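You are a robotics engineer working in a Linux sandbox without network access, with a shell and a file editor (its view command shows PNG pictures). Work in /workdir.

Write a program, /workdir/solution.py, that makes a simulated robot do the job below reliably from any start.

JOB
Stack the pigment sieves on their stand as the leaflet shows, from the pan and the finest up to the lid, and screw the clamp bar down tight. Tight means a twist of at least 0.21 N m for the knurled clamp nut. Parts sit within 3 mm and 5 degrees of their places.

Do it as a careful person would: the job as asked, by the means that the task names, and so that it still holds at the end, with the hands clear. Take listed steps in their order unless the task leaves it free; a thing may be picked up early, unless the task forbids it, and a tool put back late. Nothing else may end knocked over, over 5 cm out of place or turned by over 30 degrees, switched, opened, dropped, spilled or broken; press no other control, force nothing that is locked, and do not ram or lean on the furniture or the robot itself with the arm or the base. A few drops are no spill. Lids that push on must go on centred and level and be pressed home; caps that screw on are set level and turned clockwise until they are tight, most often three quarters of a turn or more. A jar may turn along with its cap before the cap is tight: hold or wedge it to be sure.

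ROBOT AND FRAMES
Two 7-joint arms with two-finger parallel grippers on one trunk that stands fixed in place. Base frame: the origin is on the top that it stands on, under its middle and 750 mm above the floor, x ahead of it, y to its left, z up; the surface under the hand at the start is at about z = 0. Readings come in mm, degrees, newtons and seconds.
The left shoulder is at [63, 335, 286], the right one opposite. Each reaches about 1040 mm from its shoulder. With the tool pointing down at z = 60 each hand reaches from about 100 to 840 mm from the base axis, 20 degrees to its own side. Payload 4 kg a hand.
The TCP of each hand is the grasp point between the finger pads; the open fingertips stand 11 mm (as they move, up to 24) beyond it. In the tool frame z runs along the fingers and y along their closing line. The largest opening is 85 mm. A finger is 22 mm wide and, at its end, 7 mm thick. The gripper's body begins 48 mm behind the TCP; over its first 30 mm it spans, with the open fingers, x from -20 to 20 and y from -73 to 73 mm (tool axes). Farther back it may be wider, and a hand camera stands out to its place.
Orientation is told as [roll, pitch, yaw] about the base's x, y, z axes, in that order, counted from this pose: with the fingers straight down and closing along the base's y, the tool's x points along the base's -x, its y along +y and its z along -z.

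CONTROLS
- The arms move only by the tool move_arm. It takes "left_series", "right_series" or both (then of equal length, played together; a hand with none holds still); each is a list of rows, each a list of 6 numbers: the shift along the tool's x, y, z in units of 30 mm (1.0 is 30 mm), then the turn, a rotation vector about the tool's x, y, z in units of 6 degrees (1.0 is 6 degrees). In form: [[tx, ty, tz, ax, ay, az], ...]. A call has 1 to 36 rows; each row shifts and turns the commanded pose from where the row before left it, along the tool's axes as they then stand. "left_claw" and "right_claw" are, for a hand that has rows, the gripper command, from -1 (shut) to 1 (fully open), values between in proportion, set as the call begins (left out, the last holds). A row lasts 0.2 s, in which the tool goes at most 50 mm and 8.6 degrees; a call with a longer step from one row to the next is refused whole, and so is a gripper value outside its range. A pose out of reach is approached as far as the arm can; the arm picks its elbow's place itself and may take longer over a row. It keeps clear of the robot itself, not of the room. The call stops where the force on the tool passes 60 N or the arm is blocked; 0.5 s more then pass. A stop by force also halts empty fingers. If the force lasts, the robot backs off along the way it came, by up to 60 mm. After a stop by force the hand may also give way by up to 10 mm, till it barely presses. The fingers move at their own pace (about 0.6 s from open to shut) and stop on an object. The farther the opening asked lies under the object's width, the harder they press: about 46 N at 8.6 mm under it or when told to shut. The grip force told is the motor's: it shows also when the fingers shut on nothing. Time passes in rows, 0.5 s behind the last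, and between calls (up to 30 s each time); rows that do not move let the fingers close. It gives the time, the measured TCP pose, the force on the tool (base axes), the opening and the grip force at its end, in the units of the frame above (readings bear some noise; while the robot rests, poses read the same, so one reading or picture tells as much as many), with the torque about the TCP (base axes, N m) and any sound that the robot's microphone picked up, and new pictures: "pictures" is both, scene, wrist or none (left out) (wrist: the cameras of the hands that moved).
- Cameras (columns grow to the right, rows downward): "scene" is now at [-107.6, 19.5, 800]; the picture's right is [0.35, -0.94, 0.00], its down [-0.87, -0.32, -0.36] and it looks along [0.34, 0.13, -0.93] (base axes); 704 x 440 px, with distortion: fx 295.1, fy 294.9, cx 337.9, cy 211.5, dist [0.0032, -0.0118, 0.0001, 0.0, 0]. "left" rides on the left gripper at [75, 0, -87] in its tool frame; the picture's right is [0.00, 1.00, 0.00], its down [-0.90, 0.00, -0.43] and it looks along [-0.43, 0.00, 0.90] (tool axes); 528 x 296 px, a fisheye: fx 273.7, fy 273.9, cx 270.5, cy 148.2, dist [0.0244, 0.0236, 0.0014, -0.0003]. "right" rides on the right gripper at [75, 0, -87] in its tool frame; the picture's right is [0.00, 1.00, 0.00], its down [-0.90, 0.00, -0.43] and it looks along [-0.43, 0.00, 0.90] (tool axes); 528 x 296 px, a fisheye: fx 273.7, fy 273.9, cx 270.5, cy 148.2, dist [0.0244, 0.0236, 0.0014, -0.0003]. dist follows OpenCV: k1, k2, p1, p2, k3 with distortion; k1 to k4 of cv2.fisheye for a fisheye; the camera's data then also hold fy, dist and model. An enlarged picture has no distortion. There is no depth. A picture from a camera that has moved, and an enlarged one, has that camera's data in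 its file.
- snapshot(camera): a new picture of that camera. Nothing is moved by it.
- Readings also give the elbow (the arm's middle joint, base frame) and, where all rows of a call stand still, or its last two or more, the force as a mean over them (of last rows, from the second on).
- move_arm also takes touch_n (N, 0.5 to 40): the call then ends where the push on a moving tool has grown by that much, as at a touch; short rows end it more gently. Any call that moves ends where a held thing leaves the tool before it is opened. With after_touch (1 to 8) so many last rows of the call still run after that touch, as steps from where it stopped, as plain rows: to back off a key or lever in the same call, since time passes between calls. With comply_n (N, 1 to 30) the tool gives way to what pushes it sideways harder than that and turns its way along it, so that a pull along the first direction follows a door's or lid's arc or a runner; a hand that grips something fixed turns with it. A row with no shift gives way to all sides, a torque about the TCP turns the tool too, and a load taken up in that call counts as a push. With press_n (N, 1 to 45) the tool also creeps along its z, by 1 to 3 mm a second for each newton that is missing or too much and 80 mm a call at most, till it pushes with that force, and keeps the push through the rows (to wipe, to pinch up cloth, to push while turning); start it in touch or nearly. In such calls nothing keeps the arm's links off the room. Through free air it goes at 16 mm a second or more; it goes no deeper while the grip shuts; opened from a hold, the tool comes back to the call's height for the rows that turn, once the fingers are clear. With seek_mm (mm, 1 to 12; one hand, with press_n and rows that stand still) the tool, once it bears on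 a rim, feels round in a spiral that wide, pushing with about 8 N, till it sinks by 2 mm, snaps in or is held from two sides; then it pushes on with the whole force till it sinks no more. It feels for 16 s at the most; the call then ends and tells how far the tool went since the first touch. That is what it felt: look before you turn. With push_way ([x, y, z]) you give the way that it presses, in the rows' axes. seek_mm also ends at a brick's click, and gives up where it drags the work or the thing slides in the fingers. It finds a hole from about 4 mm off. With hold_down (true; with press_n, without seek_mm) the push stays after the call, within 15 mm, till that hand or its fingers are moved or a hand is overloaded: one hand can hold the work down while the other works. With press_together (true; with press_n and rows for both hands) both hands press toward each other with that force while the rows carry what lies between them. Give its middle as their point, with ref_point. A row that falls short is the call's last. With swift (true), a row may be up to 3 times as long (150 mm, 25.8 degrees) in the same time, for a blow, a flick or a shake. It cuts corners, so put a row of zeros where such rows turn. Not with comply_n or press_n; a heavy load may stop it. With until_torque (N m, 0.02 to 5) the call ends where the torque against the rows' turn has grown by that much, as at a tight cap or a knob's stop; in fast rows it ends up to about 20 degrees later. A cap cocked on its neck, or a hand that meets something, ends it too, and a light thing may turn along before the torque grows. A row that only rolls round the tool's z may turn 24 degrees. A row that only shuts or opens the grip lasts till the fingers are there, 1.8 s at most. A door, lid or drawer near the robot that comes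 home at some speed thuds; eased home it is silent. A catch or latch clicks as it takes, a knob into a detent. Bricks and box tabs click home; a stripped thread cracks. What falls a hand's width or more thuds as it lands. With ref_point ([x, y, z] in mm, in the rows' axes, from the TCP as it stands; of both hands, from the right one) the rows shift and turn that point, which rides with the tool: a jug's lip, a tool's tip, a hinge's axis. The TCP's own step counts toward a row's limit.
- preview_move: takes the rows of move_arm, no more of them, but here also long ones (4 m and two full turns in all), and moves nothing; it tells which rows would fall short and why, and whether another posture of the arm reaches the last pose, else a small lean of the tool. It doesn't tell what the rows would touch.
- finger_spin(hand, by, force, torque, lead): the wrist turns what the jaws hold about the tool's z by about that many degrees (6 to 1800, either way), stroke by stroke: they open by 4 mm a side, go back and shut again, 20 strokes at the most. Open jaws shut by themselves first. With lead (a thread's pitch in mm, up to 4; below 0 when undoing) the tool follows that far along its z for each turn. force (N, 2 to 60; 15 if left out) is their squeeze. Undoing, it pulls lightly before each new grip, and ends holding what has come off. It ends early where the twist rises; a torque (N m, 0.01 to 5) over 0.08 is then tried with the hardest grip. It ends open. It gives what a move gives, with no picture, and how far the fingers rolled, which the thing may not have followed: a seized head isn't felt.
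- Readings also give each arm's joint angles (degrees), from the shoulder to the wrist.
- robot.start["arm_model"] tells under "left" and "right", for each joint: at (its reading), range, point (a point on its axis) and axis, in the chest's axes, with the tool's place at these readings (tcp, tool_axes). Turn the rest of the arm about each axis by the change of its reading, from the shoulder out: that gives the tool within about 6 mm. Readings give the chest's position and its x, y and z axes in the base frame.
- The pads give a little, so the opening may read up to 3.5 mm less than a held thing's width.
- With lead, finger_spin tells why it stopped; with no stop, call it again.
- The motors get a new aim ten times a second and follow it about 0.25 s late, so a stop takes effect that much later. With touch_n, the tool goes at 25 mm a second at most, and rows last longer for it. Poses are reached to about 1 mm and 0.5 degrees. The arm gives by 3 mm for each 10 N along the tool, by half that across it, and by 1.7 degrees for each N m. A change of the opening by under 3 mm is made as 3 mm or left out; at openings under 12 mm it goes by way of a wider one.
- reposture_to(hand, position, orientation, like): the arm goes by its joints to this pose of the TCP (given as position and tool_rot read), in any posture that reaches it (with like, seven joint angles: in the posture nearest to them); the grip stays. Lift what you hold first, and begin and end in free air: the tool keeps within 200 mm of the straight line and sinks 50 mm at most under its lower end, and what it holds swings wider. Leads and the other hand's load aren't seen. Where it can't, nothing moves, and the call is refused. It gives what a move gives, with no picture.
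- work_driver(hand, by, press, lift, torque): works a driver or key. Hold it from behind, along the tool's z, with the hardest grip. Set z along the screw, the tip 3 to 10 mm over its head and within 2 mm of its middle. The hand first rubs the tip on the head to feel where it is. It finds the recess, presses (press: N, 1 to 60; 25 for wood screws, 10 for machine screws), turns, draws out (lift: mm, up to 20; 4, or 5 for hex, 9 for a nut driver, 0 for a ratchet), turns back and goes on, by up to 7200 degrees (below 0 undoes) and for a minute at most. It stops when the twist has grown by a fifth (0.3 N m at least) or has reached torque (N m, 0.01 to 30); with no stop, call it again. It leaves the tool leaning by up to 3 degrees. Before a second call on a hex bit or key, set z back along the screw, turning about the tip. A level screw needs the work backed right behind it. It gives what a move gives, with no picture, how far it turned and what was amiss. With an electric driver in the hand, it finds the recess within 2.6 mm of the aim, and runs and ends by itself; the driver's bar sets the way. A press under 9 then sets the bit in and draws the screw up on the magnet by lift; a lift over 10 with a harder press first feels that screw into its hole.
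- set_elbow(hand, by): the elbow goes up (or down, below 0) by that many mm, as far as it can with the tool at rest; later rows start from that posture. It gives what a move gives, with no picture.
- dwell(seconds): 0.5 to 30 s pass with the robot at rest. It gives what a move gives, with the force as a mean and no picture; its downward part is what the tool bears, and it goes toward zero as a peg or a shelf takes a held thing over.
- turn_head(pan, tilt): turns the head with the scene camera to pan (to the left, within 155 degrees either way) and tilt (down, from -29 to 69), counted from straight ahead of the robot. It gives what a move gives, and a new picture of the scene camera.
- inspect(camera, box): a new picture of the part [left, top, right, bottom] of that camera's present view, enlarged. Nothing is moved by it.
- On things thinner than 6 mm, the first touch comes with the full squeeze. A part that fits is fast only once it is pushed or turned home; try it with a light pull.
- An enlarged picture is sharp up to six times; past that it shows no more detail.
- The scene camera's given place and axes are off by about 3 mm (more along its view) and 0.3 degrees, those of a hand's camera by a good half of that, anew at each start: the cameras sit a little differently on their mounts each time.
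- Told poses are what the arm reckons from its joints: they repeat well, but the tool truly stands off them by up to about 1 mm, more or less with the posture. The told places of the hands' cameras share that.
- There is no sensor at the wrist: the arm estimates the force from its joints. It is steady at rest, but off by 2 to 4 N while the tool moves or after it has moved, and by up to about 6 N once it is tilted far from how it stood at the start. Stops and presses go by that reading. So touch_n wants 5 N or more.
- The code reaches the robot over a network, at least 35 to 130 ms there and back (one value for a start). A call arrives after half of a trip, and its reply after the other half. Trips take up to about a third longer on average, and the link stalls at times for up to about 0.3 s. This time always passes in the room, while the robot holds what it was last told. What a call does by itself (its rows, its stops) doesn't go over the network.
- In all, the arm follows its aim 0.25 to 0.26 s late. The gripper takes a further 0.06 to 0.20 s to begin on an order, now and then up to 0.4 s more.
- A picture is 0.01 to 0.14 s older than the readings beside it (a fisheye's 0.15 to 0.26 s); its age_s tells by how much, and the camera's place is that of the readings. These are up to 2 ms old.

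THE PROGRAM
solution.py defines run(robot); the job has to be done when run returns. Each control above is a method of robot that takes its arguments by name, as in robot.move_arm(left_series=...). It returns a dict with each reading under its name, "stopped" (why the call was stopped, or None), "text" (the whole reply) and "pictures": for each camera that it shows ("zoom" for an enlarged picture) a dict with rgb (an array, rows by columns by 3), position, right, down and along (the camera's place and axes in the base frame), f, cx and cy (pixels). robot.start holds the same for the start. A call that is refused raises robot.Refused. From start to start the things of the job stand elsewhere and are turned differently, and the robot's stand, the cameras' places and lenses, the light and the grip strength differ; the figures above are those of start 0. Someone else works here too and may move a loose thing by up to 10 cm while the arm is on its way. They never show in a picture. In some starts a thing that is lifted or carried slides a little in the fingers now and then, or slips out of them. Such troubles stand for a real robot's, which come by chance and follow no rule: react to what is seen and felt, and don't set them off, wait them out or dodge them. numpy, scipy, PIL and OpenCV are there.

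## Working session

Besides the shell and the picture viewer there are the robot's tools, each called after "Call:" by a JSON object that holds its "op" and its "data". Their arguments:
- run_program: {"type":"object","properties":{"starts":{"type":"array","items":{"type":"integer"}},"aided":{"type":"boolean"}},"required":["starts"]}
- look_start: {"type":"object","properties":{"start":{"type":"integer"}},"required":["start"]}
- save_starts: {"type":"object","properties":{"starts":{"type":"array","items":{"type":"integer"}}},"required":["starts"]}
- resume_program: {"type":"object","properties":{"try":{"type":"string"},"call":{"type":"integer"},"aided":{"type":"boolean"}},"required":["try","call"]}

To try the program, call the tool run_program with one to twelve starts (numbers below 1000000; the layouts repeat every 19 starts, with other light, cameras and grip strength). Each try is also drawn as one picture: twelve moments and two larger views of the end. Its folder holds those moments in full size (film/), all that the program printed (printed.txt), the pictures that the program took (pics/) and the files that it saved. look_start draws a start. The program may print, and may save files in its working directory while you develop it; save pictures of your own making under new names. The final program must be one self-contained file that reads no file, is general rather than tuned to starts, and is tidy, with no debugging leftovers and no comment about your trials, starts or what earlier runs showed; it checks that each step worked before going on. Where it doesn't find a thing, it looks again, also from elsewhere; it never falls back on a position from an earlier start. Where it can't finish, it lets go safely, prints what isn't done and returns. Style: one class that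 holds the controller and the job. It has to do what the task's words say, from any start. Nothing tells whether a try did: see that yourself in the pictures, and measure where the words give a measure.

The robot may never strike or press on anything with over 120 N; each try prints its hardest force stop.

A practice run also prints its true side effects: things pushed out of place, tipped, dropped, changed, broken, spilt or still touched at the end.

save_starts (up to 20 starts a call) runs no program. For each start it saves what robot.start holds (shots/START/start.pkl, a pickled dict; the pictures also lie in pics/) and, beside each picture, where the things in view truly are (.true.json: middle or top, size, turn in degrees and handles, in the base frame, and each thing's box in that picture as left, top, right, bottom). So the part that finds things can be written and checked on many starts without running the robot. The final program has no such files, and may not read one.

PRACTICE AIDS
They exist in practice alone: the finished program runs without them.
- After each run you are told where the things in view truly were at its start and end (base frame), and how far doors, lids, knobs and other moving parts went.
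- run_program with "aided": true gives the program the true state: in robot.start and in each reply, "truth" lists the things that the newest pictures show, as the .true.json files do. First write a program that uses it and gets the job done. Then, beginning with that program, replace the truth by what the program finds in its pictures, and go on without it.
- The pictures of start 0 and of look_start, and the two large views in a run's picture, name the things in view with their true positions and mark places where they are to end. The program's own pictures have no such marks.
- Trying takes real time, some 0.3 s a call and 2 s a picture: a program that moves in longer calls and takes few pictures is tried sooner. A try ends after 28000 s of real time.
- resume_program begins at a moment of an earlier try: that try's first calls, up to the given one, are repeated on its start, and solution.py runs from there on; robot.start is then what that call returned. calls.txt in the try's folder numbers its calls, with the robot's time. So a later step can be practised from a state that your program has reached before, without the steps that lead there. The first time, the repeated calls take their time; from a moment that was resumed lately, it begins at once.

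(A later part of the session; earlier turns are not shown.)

```bash
cd /workdir && cat src/c_vision.py
```

```text
# ------------------------------------------------------------------------------------ vision


def camera_pose(picture):
    pose = shift(*picture["position"])
    axes = np.column_stack([picture["right"], picture["down"], picture["along"]])
    pose[:3, :3] = Rotation.from_matrix(axes).as_matrix()
    return pose


def make_view(picture, correction=np.eye(4), grey=128.0):
    """An enlarged picture with its camera, whose pose is corrected and whose grey is known."""
    pose = camera_pose(picture) @ correction
    return SimpleNamespace(rgb=np.asarray(picture["rgb"], np.float32), pose=pose, eye=pose[:3, 3],
                           back=inverse(pose), f=picture["f"], grey=grey, fields={},
                           middle=np.array([picture["cx"], picture["cy"]]))


def project(view, points):
    local = apply(view.back, points)
    return view.middle + view.f * local[..., :2] / np.maximum(local[..., 2:], 1)


def lift(view, pixels, height):
    """Where the rays through these pixels meet a level plane."""
    rays = np.c_[(pixels - view.middle) / view.f, np.ones(len(pixels))] @ view.pose[:3, :3].T
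    return view.eye + rays * (height - view.eye[2]) / np.minimum(rays[:, 2:], -1e-3)


def pixels_per_mm(view, point):
    return view.f / max(apply(view.back, point)[2], 1)


def in_picture(view, pixels):
    return np.all((pixels > 2) & (pixels < np.array(view.rgb.shape[1::-1]) - 3), axis=-1)


def edge_field(view, blur):
    """Each pixel's edge as a complex number: its contrast squared, at twice its angle."""
    blur = max(1.0, round(2 * blur) / 2)
    if blur not in view.fields:
        tones = cv2.GaussianBlur(np.log(view.rgb + 20), (0, 0), blur)
        down, right = np.gradient(tones, axis=(0, 1))
        field = ((right + 1j * down) ** 2).mean(2) * blur ** 2
        field[[0, -1]] = field[:, [0, -1]] = 0
        view.fields[blur] = field / (np.abs(field) + 0.012 ** 2), field
    return view.fields[blur]


def image_edges(view, body, step, screens):
    """The edge points of a body that no screen hides, their pixels and their normals there."""
    points, ways = outline(body, view.eye, step)
    for screen in screens:
        shown = ~hidden(points, view.eye, screen, 0.5)
        points, ways = points[shown], ways[shown]
    pixels = project(view, points)
    along = project(view, points + 0.1 * ways) - pixels
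    normals = along[:, ::-1] * (1, -1) / (np.linalg.norm(along, axis=1, keepdims=True) + 1e-9)
    return points, pixels, normals


def slide(view, body, reach, pace, screens):
    """Slides a body level by up to the reach, to where its edges agree best with the picture."""
    pose = body[1]
    scale = pixels_per_mm(view, pose[:3, 3])
    pace = max(pace, 1.2 / scale)
    field = edge_field(view, 0.7 * pace * scale)[0]
    points, pixels, normals = image_edges(view, body, 3 * pace, screens)
    steps = pace * np.arange(-(reach // pace), reach // pace + 1)
    moves = np.stack(np.meshgrid(steps, steps), -1).reshape(-1, 2)
    rates = np.stack([project(view, points + axis) - pixels for axis in np.eye(3)[:2]])
    columns, rows = (np.clip(pixels[:, k] + 0.5 + moves @ rates[..., k], 0, size - 1).astype(int)
                     for k, size in enumerate(field.shape[::-1]))
    expected = ((normals[:, 0] - 1j * normals[:, 1]) ** 2).astype(np.complex64)
    scores = (field[rows, columns] @ expected).real / max(len(pixels), 20)
    best = np.argmax(scores)
    return Fit(scores[best], shift(*moves[best]) @ pose)


def edge_offsets(view, pixels, normals, window, blur):
    """How far along each normal the picture has an edge, and how sure that is."""
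    soft, field = edge_field(view, blur)
    steps = np.linspace(-2.5, 2.5, 31) * window
    spots = (pixels[:, None] + steps[:, None] * normals[:, None]).T[::-1]
    expected = (normals[:, 0] - 1j * normals[:, 1]) ** 2
    profile = (map_coordinates(field, spots, order=1) * expected).real.T
    strength = (map_coordinates(soft, spots, order=1) * expected).real.T[:, 1:-1]
    before, here, after = profile[:, :-2], profile[:, 1:-1], profile[:, 2:]
    peak = (here > before) & (here >= after) & (strength > 0)
    bend = np.minimum(before - 2 * here + after, -1e-12)
    places = steps[1:-1] + np.clip(0.5 * (before - after) / bend, -1, 1) * (steps[1] - steps[0])
    weights = peak * strength ** 2 * np.exp(-0.5 * (places / window) ** 2)
    return (weights * places).sum(1) / (weights.sum(1) + 1e-9), weights.max(1)


def refine(view, body, slack, screens=(), windows=(1.5, 0.8, 0.4)):
    """Fits a body's pose to the edges in a picture.

    The slack tells how far the pose may be off along and about the body's own axes, the windows
    how far from its edges the picture is searched, round by round.
    """
    shape, pose = body
    axes = np.kron(np.eye(2), pose[:3, :3])
    stiffness = inverse(axes @ np.diag(np.square(slack)) @ axes.T)
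    scale = pixels_per_mm(view, pose[:3, 3])
    travelled, sure = np.zeros(6), np.zeros(1)
    for window in np.repeat(windows, 3):
        window = max(window * scale, 1.0)
        points, pixels, normals = image_edges(view, (shape, pose), 2.0, screens)
        shown = in_picture(view, pixels)
        if shown.sum() < 20:
            return Fit(0.0, pose)
        points, pixels, normals = points[shown], pixels[shown], normals[shown]
        offsets, sure = edge_offsets(view, pixels, normals, window, window / 3)
        pull = np.stack([((project(view, points + axis) - pixels) * normals).sum(1)
                         for axis in np.eye(3)], 1)
        jacobian = np.c_[pull, np.radians(np.cross(points - pose[:3, 3], pull))]
        weighted = jacobian.T * sure / (1.5 * window) ** 2
        step = np.linalg.solve(weighted @ jacobian + stiffness,
                               weighted @ offsets - stiffness @ travelled)
        travelled += step
        pose = moved_to(turn(*step[3:]) @ pose, pose[:3, 3] + step[:3])
    return Fit(sure.mean(), pose)


def search(view, shape, poses, reach, slack, screens=(), pace=1.5, tries=4):
    """The best fit of a shape, begun from the first pose and the most promising of the others."""
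    first, *others = (slide(view, (shape, pose), reach, pace, screens) for pose in poses)
    rough = [first] + sorted(others, key=lambda fit: -fit.score)[:tries]
    windows = pace * np.array([1, 0.55, 0.3])
    return max((refine(view, (shape, fit.pose), slack, screens, windows)
                for fit in rough if fit.score > 0.35),
               key=lambda fit: fit.score, default=Fit(0.0, first.pose))


def busy_spots(view, centre):
    """Places on the table where edges of all directions crowd together, as they do on a part."""
    scale = pixels_per_mm(view, centre)
    field = edge_field(view, scale)[0]
    total, real, imaginary = (cv2.GaussianBlur(layer, (0, 0), 14 * scale)
                              for layer in (np.abs(field), field.real, field.imag))
    busy = total - np.hypot(real, imaginary)
    peaks = (busy == maximum_filter(busy, 3 + int(22 * scale))) & (busy > 0.08)
    return lift(view, np.argwhere(peaks)[:, ::-1], 20.0)


def colours_at(view, points):
    pixels = project(view, points)
    columns, rows = np.rint(pixels[in_picture(view, pixels)]).astype(int).T
    return view.rgb[rows, columns]


def level_patch(centre, radius):
    steps = np.linspace(-radius, radius, 41)
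    return centre + np.stack(np.meshgrid(steps, steps, [0.0]), -1).reshape(-1, 3)


def board_grey(view, board):
    """The board's colour in this picture, which tells the camera's cast."""
    return np.median(colours_at(view, apply(board, level_patch((0, 0, 11), 130))), axis=0)


def tint_share(view, points, tint):
    """The share of these points at which the picture shows the tint, leaving out any glare."""
    colours = colours_at(view, points)
    colours = colours[colours.max(1, initial=0) < 245]
    if not len(colours):
        return 0.0
    hue, saturation, _ = cv2.cvtColor(np.float32([colours / view.grey]), cv2.COLOR_RGB2HSV)[0].T
    return np.mean((np.abs(wrapped(hue - tint[0])) <= tint[1])
                   & (saturation >= tint[2]) & (saturation <= tint[3]))


def fit_part(view, part, poses, reach, slack, screens, tries=4):
    """The best fit of a part, marked down where it is mostly hidden or the picture lacks its tint."""
    score, pose = search(view, part.shape, poses, reach, slack, screens, tries=tries)
    patch = level_patch(pose[:3, 3], 1.6 * part.shape[0].a)
    patch = patch[hidden(2 * patch - view.eye, view.eye, (part.shape[:1], pose), -0.6)]
    shown = in_picture(view, project(view, patch))
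    for screen in screens:
        shown &= ~hidden(patch, view.eye, screen, 0.5)
    return Fit(score * min(1.0, shown.sum() / max(0.4 * len(patch), 1))
               * min(1.0, tint_share(view, patch[shown], part.tint) / 0.6), pose)


def leanings(*tilts):
    """The upright pose and, for each of these tilts, poses that lean so in all directions."""
    poses = [np.eye(4)]
    for tilt in tilts:
        count = max(1, int(round(24 * np.sin(np.radians(tilt)) ** 0.8)))
        poses += [turn(z=360 * k / count) @ turn(x=tilt) for k in range(count)]
    return poses


def resting_poses(shape, spot, toppled):
    """The ways in which a part may lie at a busy spot; a bar has one of its holes there."""
    if shape is BAR:
        turns = [turn(z=angle) @ shift(x=POST_X) for angle in range(0, 360, 5)]
    elif shape is NUT:
        turns = leanings(22, 45, 90, *[135, 160, 180] * toppled)
    else:
        turns = leanings(12, 24, *[40, 65, 90, 140, 160, 180] * toppled)
    corners = creases(shape, 6.0)[:, :3]
    return [shift(*spot[:2], spot[2] - apply(pose, corners)[:, 2].min()) @ pose for pose in turns]


def calibrate(sightings):
    """A hand camera's mounting error and the stand's pose, from the stand as seen in turned views.

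    A sighting is the camera's given pose and the stand's pose as fitted with it.
    """
    marks = np.array([(x, 0, z) for x in (-POST_X, POST_X) for z in (30, 200)])
    first = sightings[0][1]

    def unpack(values):
        return (shift(*values[:3]) @ turn(*values[3:6]),
                shift(*(first[:2, 3] + values[6:8])) @ turn(z=heading(first[:, 0]) + values[8]))

    def misfit(values):
        correction, stand = unpack(values)
        errors = [apply(camera @ correction @ inverse(camera) @ seen, marks) - apply(stand, marks)
                  for camera, seen in sightings]
        return np.r_[np.ravel(errors), values[:3] / 5, values[3:6] / 0.3]

    solution = least_squares(misfit, np.zeros(9))
    return unpack(solution.x)
```

```bash
cd /workdir && sed -n 1,360p src/d_robot.py
```

```text
# ------------------------------------------------------------------------- controller and job

SIDES = {"left": 1, "right": -1}
HOVER = 100.0
LIFT = 60.0
GLIMPSED, SEEN, CLEARLY_SEEN = 0.32, 0.42, 0.52
FLAT_SLACK = (20, 20, 0.5, 0.1, 0.1, 10)
LOOSE_SLACK = (8, 8, 4, 8, 8, 8)
STAND_SLACK = (2, 2, 1, 0.15, 0.15, 0.3)
NEAR, FAR = (520, 300), (760, 460)
PITCHES = (0, *(sign * size for size in (12, 20, 28, 36, 45, 50, 55, 70, 90, 110) for sign in (-1, 1)))
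ELBOW_UP = [-10, 20, 0, 70, 0, 90, 10]
PROVEN_TWIST = 0.42


class SieveStacker:
    """Finds the parts, stacks them on the stand one by one and screws the nuts down."""

    def __init__(self, robot):
        self.robot = robot
        self.state = robot.start
        self.parts = make_parts()
        self.stand = self.board = self.leaflet = None
        self.hand = None
        self.load = None
        self.parked = set()
        self.refused = []
        chest = np.array(robot.start["chest position"])
        self.shoulders = {hand: chest + (61, 335 * side, 0) for hand, side in SIDES.items()}
        self.cameras = {name: SimpleNamespace(lens=picture, correction=np.eye(4), grey=None)
                        for name, picture in robot.start["pictures"].items()}
        self.mounts = {hand: inverse(self.tool(hand)) @ camera_pose(self.cameras[hand].lens)
                       for hand in SIDES}

    # ---- readings and plain moves

    def tool(self, hand=None):
        hand = hand or self.hand
        pose = shift(*self.state[f"{hand}_position"])
        angles = self.state[f"{hand}_tool_rot"]
        pose[:3, :3] = Rotation.from_euler("xyz", angles, degrees=True).as_matrix()
        return pose @ DOWN

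    def gap(self):
        return self.state[f"{self.hand}_finger_gap"]

    def joints(self):
        return self.state[f"{self.hand}_joint angles"]

    def send(self, rows, gap=None, **options):
        """Plays rows on the working hand and tells whether they ran to their end."""
        if gap is not None:
            options[f"{self.hand}_claw"] = float(gap / 42.5 - 1)
        for first in range(0, len(rows), 36):
            options[f"{self.hand}_series"] = rows[first:first + 36]
            self.state = self.robot.move_arm(**options)
            if self.state["stopped"]:
                return False
        return True

    def grip(self, gap):
        self.send([[0.0] * 6], gap)

    def move(self, goal, stride=40.0, gap=None):
        """Goes straight to the goal, comes to rest and tells whether it arrived."""
        rows = rows_through(way(self.shoulders[self.hand], self.tool(), goal, stride))
        ran = self.send(rows + [[0.0] * 6], gap)
        return ran and np.linalg.norm((self.tool() - goal)[:3, 3]) < 6

    def feel(self, goal, force=8.0):
        """Creeps toward the goal till it touches something."""
        self.send(rows_through(way(self.shoulders[self.hand], self.tool(), goal, 2.0)), touch_n=force)

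    def look(self, camera, points):
        """An enlarged view that takes in these points as far as the camera sees them."""
        data = self.cameras[camera]
        lens = data.lens
        pose = self.tool(camera) @ self.mounts[camera] if camera in SIDES else camera_pose(lens)
        local = apply(inverse(pose), points)
        aside = np.linalg.norm(local[:, :2], axis=1, keepdims=True) + 1e-9
        angle = np.minimum(np.arctan2(aside, local[:, 2:]), 1.4)
        radius = angle if lens.get("model") == "fisheye" else np.tan(angle)
        pixels = (lens["cx"], lens["cy"]) + lens["f"] * radius * local[:, :2] / aside
        size = np.array(np.shape(lens["rgb"])[1::-1])
        low = np.clip(pixels.min(0), 0, size - 40)
        high = np.clip(pixels.max(0), low + 40, size)
        reply = self.robot.inspect(camera=camera, box=[int(edge) for edge in (*low, *high)])
        return make_view(reply["pictures"]["zoom"], data.correction, data.grey)

    def look_at(self, part, poses, margin):
        """The working hand's view of a part in these poses, with a margin round it."""
        corners = np.vstack([apply(pose, creases(part.shape, 6.0)[:, :3]) for pose in poses])
        spread = margin * np.vstack([np.eye(3), -np.eye(3)])
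        return self.look(self.hand, (corners[:, None] + spread).reshape(-1, 3))

    # ---- the scene as it is known

    def column(self):
        return stacked(part for part in self.parts if part.seated), self.stand

    def fixtures(self):
        return [self.column(), (PLATE, self.stand), (LEAFLET, self.leaflet)]

    def loose_bodies(self, but=None):
        return [(part.shape, part.pose) for part in self.parts
                if part.pose is not None and not part.seated and part is not but]

    def obstacles(self, but=None):
        return self.fixtures() + [(BOARD, self.board), (TABLE, np.eye(4))] + self.loose_bodies(but)

    def fingers(self):
        return finger_shape(self.gap()), self.tool()

    def rested(self, part, pose, view):
        """A fitted pose, moved along the line of sight till it can rest on the board or table."""
        corners = apply(pose, creases(part.shape, 6.0)[:, :3])
        outside = (np.abs(apply(inverse(self.board), corners)[:, :2]) - (360, 150)).max(1)
        ground = BOARD[0].high * (outside < -5)
        rise = ground.max() + part.height / 2 - pose[2, 3]
        if tilt_of(pose) < 12 and abs(rise) < 7 and (outside.max() < -5 or outside.min() > 5):
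            pose = shift(z=pose[2, 3]) @ levelled(pose)
        else:
            rise = max(0.0, (ground - corners[:, 2]).max())
        ray = view.eye - pose[:3, 3]
        return shift(*(ray * rise / ray[2])) @ pose

    # ---- planning and travel

    def ranked(self, options, gap, retreats, obstacles, room=14.0, allowed=lambda pose: True):
        """The best of these (cost, hand, tool pose) that are in reach and free along the retreats."""
        points = skin(finger_shape(gap) + WRIST_SHAPE)
        rated = []
        for cost, hand, pose in sorted(options, key=lambda option: option[0]):
            if len(rated) >= 4 and cost > sorted(entry[0] for entry in rated)[3]:
                break
            poses = retreats(pose)
            shoulder = self.shoulders[hand]
            if (abs(twist_of(shoulder, pose)) > 140 or not all(in_reach(shoulder, p) for p in poses)
                    or self.was_refused(hand, pose) or not allowed(pose)):
                continue
            free = clearances(points, poses, obstacles)
            if free.min() > 1.0:
                rated.append((cost + 0.3 * np.square(np.maximum(room - free, 0)).sum(), hand, pose))
        return [(hand, pose) for _, hand, pose in sorted(rated, key=lambda entry: entry[0])]

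    def was_refused(self, hand, pose):
        """Whether this hand has already failed at much the same pose."""
        return any(hand == by and np.linalg.norm(apply(pose, WRIST) - apply(other, WRIST)) < 35
                   and pose[:3, 0] @ other[:3, 0] > 0.9 for by, other in self.refused)

    def strain(self, hand, pose):
        """What speaks against a tool pose for this arm."""
        shoulder = self.shoulders[hand]
        ahead, aside, _ = apply(pose, WRIST)
        across = max(0.0, -SIDES[hand] * aside)
        return (12 * (twist_of(shoulder, pose) / 90) ** 2 + 6 * (tilt_of(pose @ DOWN) / 30) ** 2
                + 0.15 * across + max(0.0, across + 80 - ahead) + 10 * (not in_reach(shoulder, pose, 25)))

    def route(self, goal, gap):
        """Waypoints to the goal on the lowest way that keeps the hand and its load clear."""
        start, shoulder = self.tool(), self.shoulders[self.hand]
        points = skin(finger_shape(max(gap, self.gap())) + WRIST_SHAPE)
        if self.load:
            points = np.vstack([points, apply(self.load.held, skin(self.load.part.shape))])
        obstacles = [(STAND, self.stand), (LEAFLET, self.leaflet), (CLUTTER, np.eye(4)), self.column(),
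                     *(body for body in self.loose_bodies() if body[1][2, 3] > CLUTTER[0].high)]

        def free(here, there):
            poses = way(shoulder, here, there, 20.0, 10.0)
            if not all(in_reach(shoulder, pose, -3) for pose in poses[1:]):
                return False
            if np.allclose(here[:2], there[:2], atol=1e-6):
                return there[2, 3] > here[2, 3] or clearances(points, poses, obstacles[:2]).min() > 1
            return clearances(points, poses, obstacles).min() > 16

        for height in (0, 130, 170, 210, 250, 280, 310, 350, 400):
            for shares in ((0, 1), (0.35, 1), (0, 0.65), (0.35, 0.65)):
                over = [shift(z=max(0, height - pose[2, 3])) @ pose
                        for pose in between(shoulder, start, goal, shares)]
                legs = [(here, there) for here, there in zip([start] + over, over + [goal])
                        if not np.allclose(here, there, atol=1e-3)]
                if all(free(*leg) for leg in legs):
                    return [there for _, there in legs]
        return None

    def travel(self, goal, gap=None, onward=()):
        """Takes the working hand to the goal, provided that it can go on from there as given."""
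        stops = self.route(goal, gap or 0)
        if stops is None:
            return False
        poses = [self.tool()]
        for stop in (*stops, *onward):
            poses += way(self.shoulders[self.hand], poses[-1], stop, 90.0, 25.0)[1:]
        preview = self.robot.preview_move(**{f"{self.hand}_series": rows_through(poses)[:36]})
        if "fall short" in preview["text"]:
            return False
        self.parked.discard(self.hand)
        return all(self.move(stop, 28.0 if stop is goal else 42.0, gap) for stop in stops)

    def park(self, hand):
        """Takes a hand up and aside, out of the other's way and the head's view, with its elbow up."""
        self.hand = hand
        if hand in self.parked:
            return
        goal = shift(510, 430 * SIDES[hand], 390) @ turn(z=180) @ DOWN
        if self.stand is None or not self.travel(goal):
            self.move(shift(z=max(0, 340 - self.tool()[2, 3])) @ self.tool())
            self.send([[0, 0, 0, 0, 0, -SIDES[hand] * self.joints()[6] / 144]] * 18)
            self.move(goal)
        self.parked.add(hand)
        if abs(self.joints()[2]) > 40:
            with suppress(self.robot.Refused):
                self.state = self.robot.reposture_to(hand=hand, position=self.state[f"{hand}_position"],
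                                                     orientation=self.state[f"{hand}_tool_rot"], like=ELBOW_UP)

    def use(self, hand):
        """Makes a hand the working one, with the other out of its way and its own arm not wound up."""
        self.park("left" if hand == "right" else "right")
        self.hand = hand
        if abs(self.joints()[2]) > 85:
            self.park(hand)

    def go_to_best(self, choices, approach, gap=None):
        """Travels to the approach pose of the first choice that works, and gives that choice."""
        for hand, pose in choices[:12]:
            if self.was_refused(hand, pose):
                continue
            self.use(hand)
            if self.travel(approach(pose), gap, [pose]):
                return pose
            if self.load and not self.gripping(self.load.part):
                return None
            self.refused.append((hand, pose))
        return None

    # ---- finding things

    def head_view(self, pan=0, tilt=60):
        self.park("right")
        self.park("left")
        self.state = self.robot.turn_head(pan=pan, tilt=tilt)
        self.cameras["scene"].lens = self.state["pictures"]["scene"]

    def find_fixtures(self):
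        """Finds the stand, the board under it and the leaflet in the head's view."""
        spots = [shift(x, y) for x in range(240, 730, 120) for y in range(-360, 361, 120)]
        for pan, tilt in ((0, 60), (25, 55), (-25, 55)):
            self.head_view(pan, tilt)
            view = self.look("scene", [(x, y, z) for x in (60, 800) for y in (-600, 600) for z in (0, 280)])
            stand = search(view, STAND + PLATE, [spot @ turn(z=angle) for spot in spots
                                                 for angle in range(0, 180, 6)], 62, FLAT_SLACK, pace=3.5)
            board = search(view, BOARD, [stand.pose], 45, FLAT_SLACK, pace=3.5)
            leaflet = search(view, LEAFLET, [stand.pose @ turn(z=side) @ shift(y=320) @ turn(z=angle)
                                             @ LEAFLET_LEAN for side in range(0, 360, 15)
                                             for angle in range(-30, 31, 2)], 66, FLAT_SLACK, pace=5, tries=8)
            if min(stand.score, board.score, leaflet.score) > 0.4:
                self.stand, self.board, self.leaflet = levelled(stand.pose), levelled(board.pose), leaflet.pose
                self.cameras["scene"].grey = board_grey(view, self.board)
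                return
        raise RuntimeError("the stand, its board and the leaflet were not found")

    def calibrate_hand(self, hand):
        """Looks at the stand with the hand turned three ways, to learn how its camera truly sits."""
        self.use(hand)
        shoulder, camera = self.shoulders[hand], self.cameras[hand]
        toward = (shoulder - self.stand[:3, 3]) * (1, 1, 0)
        spot = self.stand[:3, 3] + (0, 0, 270) + toward * max(0.0, 1 - 620 / np.linalg.norm(toward))
        sightings = []
        for twist in (-80, 80, 0):
            if not self.travel(shift(*spot) @ turn(z=heading(toward) + twist) @ DOWN, 85):
                continue
            view = self.look(hand, apply(self.stand, creases(STAND + PLATE, 6.0)[:, :3] * (1.3, 1.3, 1.05)))
            screens = [self.fingers()]
            rough = search(view, STAND + PLATE, [self.stand], 20, (8, 8, 5, 0.3, 0.3, 2), screens, 3.0)
            fit = refine(view, (STAND, rough.pose), (3, 3, 3, 0.3, 0.3, 0.5), screens)
            if fit.score > SEEN:
                sightings.append((view.pose, fit.pose))
                camera.grey = board_grey(view, self.board)
        if len(sightings) < 2:
            raise RuntimeError(f"the {hand} hand's camera did not find the stand")
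        camera.correction, stand = calibrate(sightings)
        mend = stand @ inverse(self.stand)
        self.stand, self.board, self.leaflet = stand, mend @ self.board, mend @ self.leaflet
        for part in self.parts:
            part.pose = None if part.pose is None else mend @ part.pose

    def likely_spots(self, view, area):
        """Where a view may show a part within this area of the board, each with the height under it."""
        middle = lift(view, np.array([view.rgb.shape[1::-1]]) / 2, 20.0)[0]
        spots = busy_spots(view, middle)
        near = np.all(np.abs(apply(inverse(self.board), spots)[:, :2]) < area, axis=1)
        spots = spots[near & ~hidden(spots, view.eye, (LEAFLET, self.leaflet), 8.0)
                      & (np.hypot(*(spots - self.stand[:3, 3])[:, :2].T) > 40)]
        return [np.array([*spot[:2], 25 if distance_to((PLATE, self.stand), spot) < 0 else 7])
                for spot in spots]

    def perches(self, part):
        """The places on the stand where a dropped part may have come to rest."""
        top = max(solid.high for solid in self.column()[0] if solid.x == 0)
        spots = [(0, 0, top - 5), (-POST_X, 0, 200), (POST_X, 0, 200)]
        return list(apply(self.stand, spots)) * part.may_be_toppled

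    def identify(self, views, parts, screens=(), area=NEAR):
        """Gives each of these parts the pose at which it fits best, if it is in one of the views."""
        screens = [*self.fixtures(), *screens]
        found = []
        for view in views:
            spots, fits = self.likely_spots(view, area), {}
            for part in parts:
                for spot in spots + self.perches(part):
                    if (tint_share(view, level_patch(spot + (0, 0, 13), 30), part.tint) < 0.05
                            or any(np.linalg.norm(spot[:2] - wrong) < 25 for wrong in part.wrong_spots)):
                        continue
                    key = part.shape, part.tint, part.may_be_toppled, tuple(spot)
                    if key not in fits:
                        poses = resting_poses(part.shape, spot, part.may_be_toppled)
                        fits[key] = fit_part(view, part, poses, 24, LOOSE_SLACK, screens, 3)
                    score, pose = fits[key]
                    on_stand = np.hypot(*(pose - self.stand)[:2, 3]) < 40
                    if score > SEEN and part.may_be_toppled >= on_stand and not self.sunk_in_fixture(pose):
                        doubt = 0.15 * (part.shape is NUT) + 0.12 * (tilt_of(pose) > 60) + 0.2 * on_stand
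                        found.append((score - doubt, part, self.rested(part, pose, view)))
        for part in parts:
            part.pose = None
        for _, part, pose in sorted(found, key=lambda entry: -entry[0]):
            if part.pose is None and not any(overlap((part.shape, pose), body)
                                             for body in self.loose_bodies()):
                part.pose = pose

    def sunk_in_fixture(self, pose):
        """Whether a part's middle would lie in a fixture, other than round one of the studs."""
        return any(distance_to((tuple(solid for solid in shape if solid not in STUDS), place), pose[:3, 3]) < 2
                   for shape, place in self.fixtures())

    def survey(self, area=NEAR):
        """Looks with the head's camera for the parts whose places are not known."""
        self.head_view()
        middles = [(x, y) for x in ((-210, 210) if area is NEAR else (-480, 0, 480))
                   for y in ((0,) if area is NEAR else (-220, 220))]
        views = [self.look("scene", apply(self.board, [(x + dx, y + dy, z) for dx in (-260, 260)
                                                       for dy, z in ((-230, 20), (230, 20), (0, 230))]))
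                 for x, y in middles]
        self.identify(views, [part for part in self.parts if part.pose is None], area=area)

    def look_around(self, part, place):
        """Looks for a part all round a place, with the working hand's camera."""
        view = self.look(self.hand, level_patch(place, 150))
        self.identify([view], [part], [self.fingers()], FAR)
        return part.pose is not None

    def look_down(self, part, place):
        """Takes a hand over a place and looks for a part there."""
        options = [(hand, shift(*place) @ turn(z=yaw) @ turn(y=lean) @ DOWN @ shift(z=-230))
                   for yaw in range(0, 360, 30) for lean in (-25, 0, 25) for hand in SIDES]
        choices = self.ranked([(self.strain(*option), *option) for option in options], 85,
                              lambda pose: [pose], self.obstacles(), 30)
        return self.go_to_best(choices, lambda pose: pose, 85) is not None and self.look_around(part, place)
```

```bash
cd /workdir && sed -n 361,708p src/d_robot.py
```

```text
    def hunt(self, part):
        """Looks for a lost part: with the head, then with the hands from above, place by place."""
        places = apply(self.board, [(x, y, 20) for x in (-380, -130, 130, 380) for y in (-120, 120)])
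        places = sorted(places, key=lambda place: min(np.linalg.norm(place - shoulder)
                                                      for shoulder in self.shoulders.values()))
        for area in (NEAR, FAR):
            self.survey(area)
            if part.pose is not None or any(self.look_down(part, place) for place in places):
                return
            part.may_be_toppled, part.wrong_spots = True, []
            for other in self.parts:
                other.pose = other.pose if other.seated else None
        raise RuntimeError(f"the {part.name} was not found")

    def sight(self, part, reach):
        """Takes a close look at a loose part near where it is thought to be."""
        view = self.look_at(part, [part.pose], reach + 6)
        poses = [part.pose]
        if part.shape is BAR:
            poses += [part.pose @ turn(y=pitch, z=yaw) for pitch in (-8, 0, 8) for yaw in (-5, 0, 5)]
        else:
            poses += [part.pose @ pose for pose in leanings(10)]
            if reach > 10:
                lowest = apply(part.pose, creases(part.shape, 6.0)[:, :3])[:, 2].min()
                poses += resting_poses(part.shape, (*part.pose[:2, 3], lowest), part.may_be_toppled)
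        fit = fit_part(view, part, poses, reach, LOOSE_SLACK, [*self.fixtures(), self.fingers()], 6)
        if fit.score > CLEARLY_SEEN:
            part.pose = self.rested(part, fit.pose, view)
        return fit.score > CLEARLY_SEEN

    # ---- picking up and setting down

    def grasp_options(self, part, hands):
        """The conceivable grasps of a part with their costs; those along its axis are the cheapest."""
        overturned, tool = tilt_of(part.pose) > 125, self.tool()
        end = part.pose @ DOWN if overturned else part.pose
        if part.shape is BAR:
            ends = [(45 * (aside != 0) + 0.2 * abs(aside), end @ turn(z=yaw) @ shift(x=aside))
                    for yaw in (0, 180) for aside in (0, -25, 25, -45, 45, -62, 62)]
        else:
            present = heading((inverse(end) @ tool)[:, 1]) - 90
            yaws = [present, *(heading(end[2, :2]) + np.arange(0, 360, 15))]
            ends = [(0, end @ turn(z=yaw)) for yaw in yaws]
        for pitch in PITCHES:
            if overturned and part.shape is not BAR:
                awkward = 3 * abs(abs(pitch) - 55)
            else:
                awkward = 40 * (pitch != 0) + 0.6 * abs(pitch)
            for cost, end in ends:
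                pose = grasp_pose(part, end, pitch)
                if tilt_of(pose @ DOWN) < 57 and (abs(pitch) <= 55 or tilt_of(end) > 55):
                    staying = 15 * part.misses * in_line(tool, pose)
                    for hand in hands:
                        yield (cost + awkward + self.strain(hand, pose) + 30 * abs(pose[2, 1])
                               - staying * (hand == self.hand), hand, pose)

    def grasps(self, part, hands):
        """The ways to grip a part, the best first; where room is short, a narrow or shallow grip."""
        def retreats(pose):
            return [pose @ shift(z=-back) for back in (0, 25, 60, HOVER)] + [shift(z=LIFT) @ pose]

        part.width, depth = part.grips[int(tilt_of(part.pose) > 125)]
        for spare, part.depth in ((16, depth), (8, depth), (7, 0.6 * depth)):
            part.opening = part.width + spare
            choices = self.ranked(self.grasp_options(part, hands), part.opening, retreats, self.obstacles())
            if choices:
                break
        return choices

    def gripping(self, part):
        return part.width - 5 < self.gap() < part.width + 3

    def pick(self, part):
        """One go at picking a part up. It leaves the part in hand, or else better known, or lost."""
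        expected = part.pose[:3, 3]
        choices = self.grasps(part, SIDES)
        part.misses += 1
        if not choices or part.misses > 8:
            self.refused = []
            if part.misses > 8 or not self.look_down(part, expected):
                part.pose, part.misses = None, 0
                part.wrong_spots.append(expected[:2])
            return
        if self.go_to_best(choices, lambda pose: pose @ shift(z=-HOVER), part.opening) is None:
            return
        if not self.sight(part, 22):
            self.grip(85)
            part.wrong_spots.append(expected[:2])
            self.look_around(part, expected)
            return
        part.seated = sits_on(part, part.pose, self.stand @ part.seat)
        for back in (part.depth + 20, 0):
            choices = self.grasps(part, [self.hand])
            if part.seated or not choices:
                return
            grasp = choices[0][1]
            if not in_line(self.tool(), grasp):
                return
            if back and not (self.move(grasp @ shift(z=-back), 28.0, part.opening) and self.sight(part, 6)):
                return
        self.move(grasp @ shift(z=-part.depth - 10), 20.0, part.opening)
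        self.feel(grasp, 7.0)
        if (inverse(self.tool()) @ grasp)[2, 3] < 4:
            self.grip(0)
        if not self.gripping(part):
            self.refused.append((self.hand, grasp))
            self.grip(part.opening)
            self.move(grasp @ shift(z=-HOVER))
            return
        self.load = SimpleNamespace(part=part, held=inverse(self.tool()) @ part.pose, trusted=False)
        part.pose, part.wrong_spots, part.misses, self.refused = None, [], 0, []
        self.move(shift(z=LIFT) @ self.tool(), 20.0)
        self.check_hold()

    def check_hold(self, view=None):
        """Measures how the part lies in the fingers now, and tells whether it is still there."""
        part, held, tool = self.load.part, self.load.held, self.tool()
        if not self.gripping(part):
            self.load, part.may_be_toppled = None, True
            self.grip(part.width + 16)
            return False
        view = view or self.look_at(part, [tool @ held], 14)
        pivot = shift(z=tip_of(part.width) - part.depth / 2)
        centred = shift(held[0, 3], 0, held[2, 3]) @ turn(y=pitch_in(held)) @ DOWN
        for swings, slides, reach in (((0, -6, 6), (0,), 5), (range(-60, 61, 8), (0, 5), 14)):
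            poses = [tool @ pivot @ shift(z=slid) @ turn(y=swing) @ inverse(pivot) @ centred
                     for swing in swings for slid in slides]
            fit = fit_part(view, part, poses, reach, (6, 2, 4, 0.7, 8, 0.7), [self.fingers()], 3)
            if fit.score > CLEARLY_SEEN:
                break
        self.load.trusted = fit.score > GLIMPSED
        if self.load.trusted:
            self.load.held = inverse(tool) @ fit.pose
        return True

    def held_square(self):
        """Whether the part lies straight and deep enough in the fingers to be put in its place."""
        part, held = self.load.part, self.load.held
        if part.shape is BAR and abs(pitch_in(held)) > 90:
            held = self.load.held = held @ DOWN
        depth = tip_of(part.width) - apply(held, (0, 0, part.height / 2))[2]
        return (self.load.trusted and abs(pitch_in(held)) < 7 and 4 < depth < part.depth + 4
                and abs(held[0, 3]) < (20 if part.shape is BAR else 8))

    def lowest_point(self, tool):
        """How low the held part reaches in this tool pose, or the fingers with a little to spare."""
        part = self.load.part
        return min(apply(tool @ self.load.held, skin(part.shape))[:, 2].min(),
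                   apply(tool, skin(finger_shape(part.width)))[:, 2].min() - 2)

    def resting_places(self):
        """Tool poses that set the held part on free spots of the board, as upright as can be."""
        part, held = self.load.part, self.load.held
        pitch = pitch_in(held)
        points = skin(part.shape)
        others = self.fixtures() + self.loose_bodies()
        spots = apply(self.board, [(x, y, 11) for x in range(-300, 301, 40) for y in range(-100, 101, 40)])
        spots = [(0.02 * max(0.0, 90 - min(distance_to(body, spot + (0, 0, 20)) for body in others)) ** 2, spot)
                 for spot in spots if in_reach(self.shoulders[self.hand], shift(*spot) @ shift(z=60) @ DOWN, 45)]
        options = []
        for lean in {float(np.clip(pitch, -most, most)) for most in (40, 50, 60)}:
            upset = abs(pitch - lean) * (2.0 if part.shape is LID else 0.7) + 30 * (abs(pitch - lean) > 52)
            for yaw in range(0, 360, 20):
                turned = turn(z=yaw) @ DOWN @ turn(y=-lean)
                rest = turned @ held
                lowest = self.lowest_point(turned)
                for crowding, spot in spots:
                    pose = shift(*(spot - (*rest[:2, 3], lowest))) @ turned
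                    options.append((upset + crowding + self.strain(self.hand, pose)
                                    + 0.04 * np.linalg.norm((pose - self.tool())[:2, 3]), self.hand, pose))

        def fits(pose):
            on_board = np.abs(apply(inverse(self.board) @ pose @ held, points)[:, :2]) < (345, 135)
            return on_board.all() and clearances(points, [pose @ held], others).min() > 12

        return self.ranked(options, part.width + 12, lambda pose: [pose, shift(z=LIFT) @ pose, pose @ shift(z=-70)],
                           self.obstacles(), 8.0, fits)

    def set_down(self):
        """Sets the held part down on the board, to take it up afresh."""
        part, choices = self.load.part, self.resting_places()
        if not choices:
            raise RuntimeError(f"there is no room to set the {part.name} down")
        pose = self.go_to_best(choices, lambda pose: shift(z=LIFT) @ pose)
        if not self.check_hold() or pose is None:
            return
        drop = self.lowest_point(self.tool()) - 11
        self.move(shift(z=10 - drop) @ self.tool(), 20.0)
        self.feel(shift(z=-16) @ self.tool(), 6.0)
        rest = self.tool() @ self.load.held
        self.release(part.width + 16, 70)
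        upright = aligned(part, rest, moved_to(levelled(rest), (*rest[:2, 3], 11 + part.height / 2)))
        part.pose = rest if tilt_of(rest) > 55 and part.shape is not LID else upright
        part.may_be_toppled |= bool(tilt_of(rest) > 20)

    def release(self, opening, back):
        self.grip(opening)
        self.load = None
        self.move(self.tool() @ shift(z=-back), 20.0)

    # ---- putting parts in their places

    def measure_seat(self, part, view, screens):
        """A part's place on the stand, set sideways by what this view shows of the stand."""
        seat = self.stand @ part.seat
        fit = refine(view, self.column(), STAND_SLACK, screens)
        return moved_to(seat, (*(fit.pose @ part.seat)[:2, 3], seat[2, 3])) if fit.score > 0.3 else seat

    def insert(self, part):
        """One go at putting the held part in its place."""
        seat = self.stand @ part.seat
        yaws = (0, 180) if part.shape is BAR else np.arange(0, 360, 4)
        poses = [seat @ turn(z=yaw) @ inverse(self.load.held) for yaw in yaws]
        choices = self.ranked([(self.strain(self.hand, pose), self.hand, pose) for pose in poses],
                              part.width + 10, lambda pose: [shift(z=z) @ pose for z in (0, 20, 40, 60)],
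                              self.obstacles())
        above = shift(z=part.entry + 14)
        if self.go_to_best(choices, lambda pose: above @ pose) is None:
            if self.check_hold():
                self.load.trusted = bool(choices)
            return
        for attempt in range(4):
            view = self.look_at(part, [self.tool() @ self.load.held, seat], 30)
            if not self.check_hold(view) or not self.held_square():
                return
            carried = self.tool() @ self.load.held
            seat = self.measure_seat(part, view, [self.fingers(), (part.shape, carried)])
            goal = aligned(part, carried, seat) @ inverse(self.load.held)
            if self.lower_onto(part, goal, feel_round=attempt > 0):
                self.release(part.width + 10, part.depth + 22)
                self.check_seat(part)
                return
            self.move(above @ goal, 10.0)
        self.load.trusted = False
        below = [other for other in self.parts if other.seated]
        if below and below[-1].shape is not NUT:
            below[-1].seated = False

    def lower_onto(self, part, goal, feel_round):
        """Lowers the held part till it bears, and tells whether that was at the goal's height."""
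        for _ in range(3):
            self.move(shift(z=part.entry + 4) @ goal, 10.0)
            if not self.gripping(part):
                return False
            if np.linalg.norm((self.tool() - goal)[:2, 3]) < 0.35:
                break
        self.feel(shift(z=-6) @ goal)
        if feel_round and self.gripping(part) and (self.tool() - goal)[2, 3] > 2.5:
            self.send([[0.0] * 6] * 3, press_n=8, seek_mm=3)
        return self.gripping(part) and -4.5 < (self.tool() - goal)[2, 3] < 2.5

    def check_seat(self, part):
        """Looks whether a part that was let go on the stand sits in its place."""
        seat = self.stand @ part.seat
        view = self.look_at(part, [seat], 30)
        poses = [shift(z=z) @ seat @ lean for z in (0, 5) for lean in leanings(*[8] * (part.shape is not BAR))]
        fit = fit_part(view, part, poses, 5, (3, 3, 3, 5, 5, 2), [self.fingers(), self.column()], 5)
        if fit.score < GLIMPSED:
            part.may_be_toppled = True
            return
        part.pose = fit.pose
        part.seated = sits_on(part, fit.pose, self.measure_seat(part, view, [self.fingers(), (part.shape, fit.pose)]))

    def holds_twist(self, nut):
        """Twists the nut between the open fingers three times, and tells whether it stood firm each time."""
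        self.grip(0)
        for _ in range(3):
            self.send([[0, 0, 0, 0, 0, 1 / 6]] * 16, until_torque=PROVEN_TWIST)
            if not self.gripping(nut) or "torque" not in (self.state["stopped"] or ""):
                return False
        return True

    def screw_down(self, nut):
        """One go at running a nut down its stud, and at tightening it once it is down."""
        home = self.stand @ shift(nut.seat[0, 3], 0, 203)
        height = np.clip((nut.pose - home)[2, 3], 0, 8)
        opening = nut.width + 10
        grasp = grasp_pose(nut, shift(*home[:3, 3]) @ shift(z=height) @ turn(z=lean_and_yaw(self.tool())[1]), 0)
        self.move(shift(z=nut.depth + 6) @ grasp, 20.0, opening)
        self.move(grasp, 10.0)
        self.state = self.robot.finger_spin(hand=self.hand, by=1080, force=20, torque=0.3, lead=1.25)
        tight = bool(self.state["stopped"]) and self.holds_twist(nut)
        self.grip(opening)
        self.move(shift(z=nut.depth + 22) @ self.tool(), 20.0)
        view = self.look_at(nut, [home], 30)
        fit = fit_part(view, nut, [shift(z=z) @ home for z in (0, 3, 6)], 3, (2, 2, 3, 1, 1, 1), [self.fingers()])
        if fit.score < GLIMPSED:
            nut.pose, nut.seated, nut.may_be_toppled = None, False, True
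            return
        nut.pose = fit.pose
        if tight and (fit.pose - home)[2, 3] < 2.0:
            nut.seat, nut.needs_turning = inverse(self.stand) @ home, False

    # ---- the job

    def undone(self):
        return [part for part in self.parts if not part.seated or part.needs_turning]

    def step(self, part):
        """Does whatever comes next for this part."""
        if self.load and self.load.part is part and self.held_square():
            self.insert(part)
        elif self.load:
            self.set_down()
        elif part.seated:
            self.screw_down(part)
        elif part.pose is None:
            self.hunt(part)
        else:
            self.pick(part)

    def work(self):
        self.find_fixtures()
        self.survey()
        for hand in SIDES:
            self.calibrate_hand(hand)
        while self.undone():
            part = self.undone()[0]
            part.steps += 1
            if part.steps > 45:
                raise RuntimeError(f"the {part.name} would not go into its place")
            self.step(part)

    def let_go(self):
        """Sets down whatever is still held, on a free spot or else right where the hand is."""
        for _ in range(3):
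            if self.load and self.resting_places():
                self.set_down()
        if self.load:
            self.feel(moved_to(self.tool(), (*self.tool()[:2, 3], 20)), 6.0)
            self.release(self.load.part.width + 16, 70)

    def withdraw(self):
        for hand in sorted(SIDES, key=lambda hand: hand != self.hand):
            self.park(hand)

    def run(self):
        for stage in (self.work, self.let_go, self.withdraw):
            try:
                stage()
            except Exception as trouble:
                print(f"Stopped: {trouble}.")
        left = ", ".join(part.name for part in self.undone())
        print(f"Not done: {left}." if left else "The sieves are stacked and both clamp nuts are tight.")


def run(robot):
    SieveStacker(robot).run()
```

```bash
cd /workdir && cat dev/ev.py && cat dev/replay.py && cat dev/mk.sh dev/build.py && cat dev/drop.py dev/nospin.py && ls dev
```

```text
from replay import *
# (run, n, part index, true position, class) class: U upright, O overturned, L lying (with the axis pointing away from the camera = boss seen)
CASES=[('021_start20',n,k,p,c) for ns,k,p,c in (((11,12,13),0,(476,253,27),'U'),((17,18,19),1,(396,-284,25),'U'),((26,27,28),3,(227,-443,14),'U')) for n in ns]
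CASES+=[('021_start23',n,k,p,c) for ns,k,p,c in (((18,19,20),1,(460,289,25),'U'),((24,25,26),2,(265,356,25),'U'),((36,37,38),4,(301,-186,25),'U'),((42,43,44),5,(384,277,25),'U'),((49,50,51),6,(409,-135,22),'U')) for n in ns]
CASES+=[('021_start26',n,k,p,c) for ns,k,p,c in (((16,17),1,(414,-96,25),'U'),((22,23),2,(281,21,25),'U'),((28,29,30),3,(338,478,25),'O'),((38,39,40),5,(437,327,25),'U'),((44,45,46),6,(358,358,22),'O'),((50,51,52),8,(269,436,18),'U'),((56,57,58),8,(346,-36,25),'L')) for n in ns]
CASES+=[('018_start40',n,4,(674,-190,21),'U') for n in (39,40,41,42,43,44)]
CASES+=[('020_start47',n,9,(340,271,14),'L') for n in (65,66)]+[('020_start19',n,9,(148,-247,14),'L') for n in (78,79)]+[('020_start19',n,9,(186,-254,12),'U') for n in (75,76,77)]+[('020_start40',n,9,(596,274,18),'U') for n in (76,77,78,79)]
CASES+=[('021_start23',n,0,(544,190,27),'-') for n in (11,12,13)]
_V={}
def get(run,n):
    if run not in _V: _V.clear();_V[run]=load_views('../runs/'+run)
    v=[v for v in _V[run] if v.n==n][-1];j=fake(int(run.split('start')[1])%19)
    j.stand,j.board,j.leaflet=v.stand,v.board,v.leaflet;j.hand=v.cam
    for p in j.parts: p.seated=p.name in v.seated
    j.tool=lambda h=None:v.tool;j.gap=lambda:v.gap;j.look=lambda *a:v
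    return j,v
"""offline helpers: rebuild views from a run's views.pkl"""
from vis import *
import json,glob
def load_views(run):
    out=[]
    for v in pickle.load(open(run+'/views.pkl','rb')):
        w=SimpleNamespace(**v);w.rgb=cv2.imdecode(v['rgb'],1).astype(np.float32);w.eye=w.pose[:3,3];w.back=inverse(w.pose);w.fields={};out.append(w)
    return out
def fake(layout):
    r=SimpleNamespace(start=pickle.load(open(f'/workdir/shots/{layout}/start.pkl','rb')),Refused=ValueError)
    return core.SieveStacker(r)
def truth(layout):
    d={}
    for f in glob.glob(f'/workdir/shots/{layout}/pics/*.true.json'):
        for t in json.load(open(f))['things']: d[(t['name'],tuple(t['centre']))]=t
    return list(d.values())
#!/bin/sh
cd /workdir && python3 dev/build.py && cp dev/core.py solution.py && cat >> solution.py <<'X'
import sys;sys.path.insert(0,'/workdir/dev')
import importlib.util as _u;_s=_u.spec_from_file_location('devtrace','/workdir/dev/trace.py');_m=_u.module_from_spec(_s);_s.loader.exec_module(_m)
run=_m.install(globals())
X
import glob
def text(): return ''.join(open(f).read() for f in sorted(glob.glob('/workdir/src/*.py')))
if __name__=='__main__':
    open('/workdir/dev/core.py','w').write(text())
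# dev hook: lets parts fall at random moments of the carry; nuts are not run down
import random
rng=random.Random(cfg.get('seed',0)+int(abs(robot.start['left_position'][0])*10+abs(robot.start['right_position'][1])*1000))
for p in j.parts:
    p.needs_turning=False
    p.drop_at=rng.randint(2,26) if rng.random()<cfg.get('p',0.7) else None
_send=j.send
def send(rows,gap=None,**o):
    p=j.load and j.load.part
    if p and p.drop_at is not None and not o and gap is None:
        if p.drop_at>=len(rows): p.drop_at-=len(rows)
        else:
            k=p.drop_at;p.drop_at=None
            if k: _send(rows[:k])
            log('DEV drop z%.0f'%(j.tool()@j.load.held)[2,3]);log('drop at',(j.tool()@j.load.held)[:3,3])
            _send((rows[k:]+[[0.]*6]*2)[:2],p.width+14);_send([[0.]*6]*2);_send([[0.]*6],0)
            return False
    return _send(rows,gap,**o)
j.send=send
# dev hook: skip running the nuts down
for p in j.parts: p.needs_turning=False
__pycache__
brief.py
build.py
cfg.json
collect.py
core.py
dims.py
drop.py
ed.py
ev.py
fk.py
flip.py
mk.sh
nospin.py
replay.py
sheet.py
side.py
trace.py
vis.py
xlib.py
```

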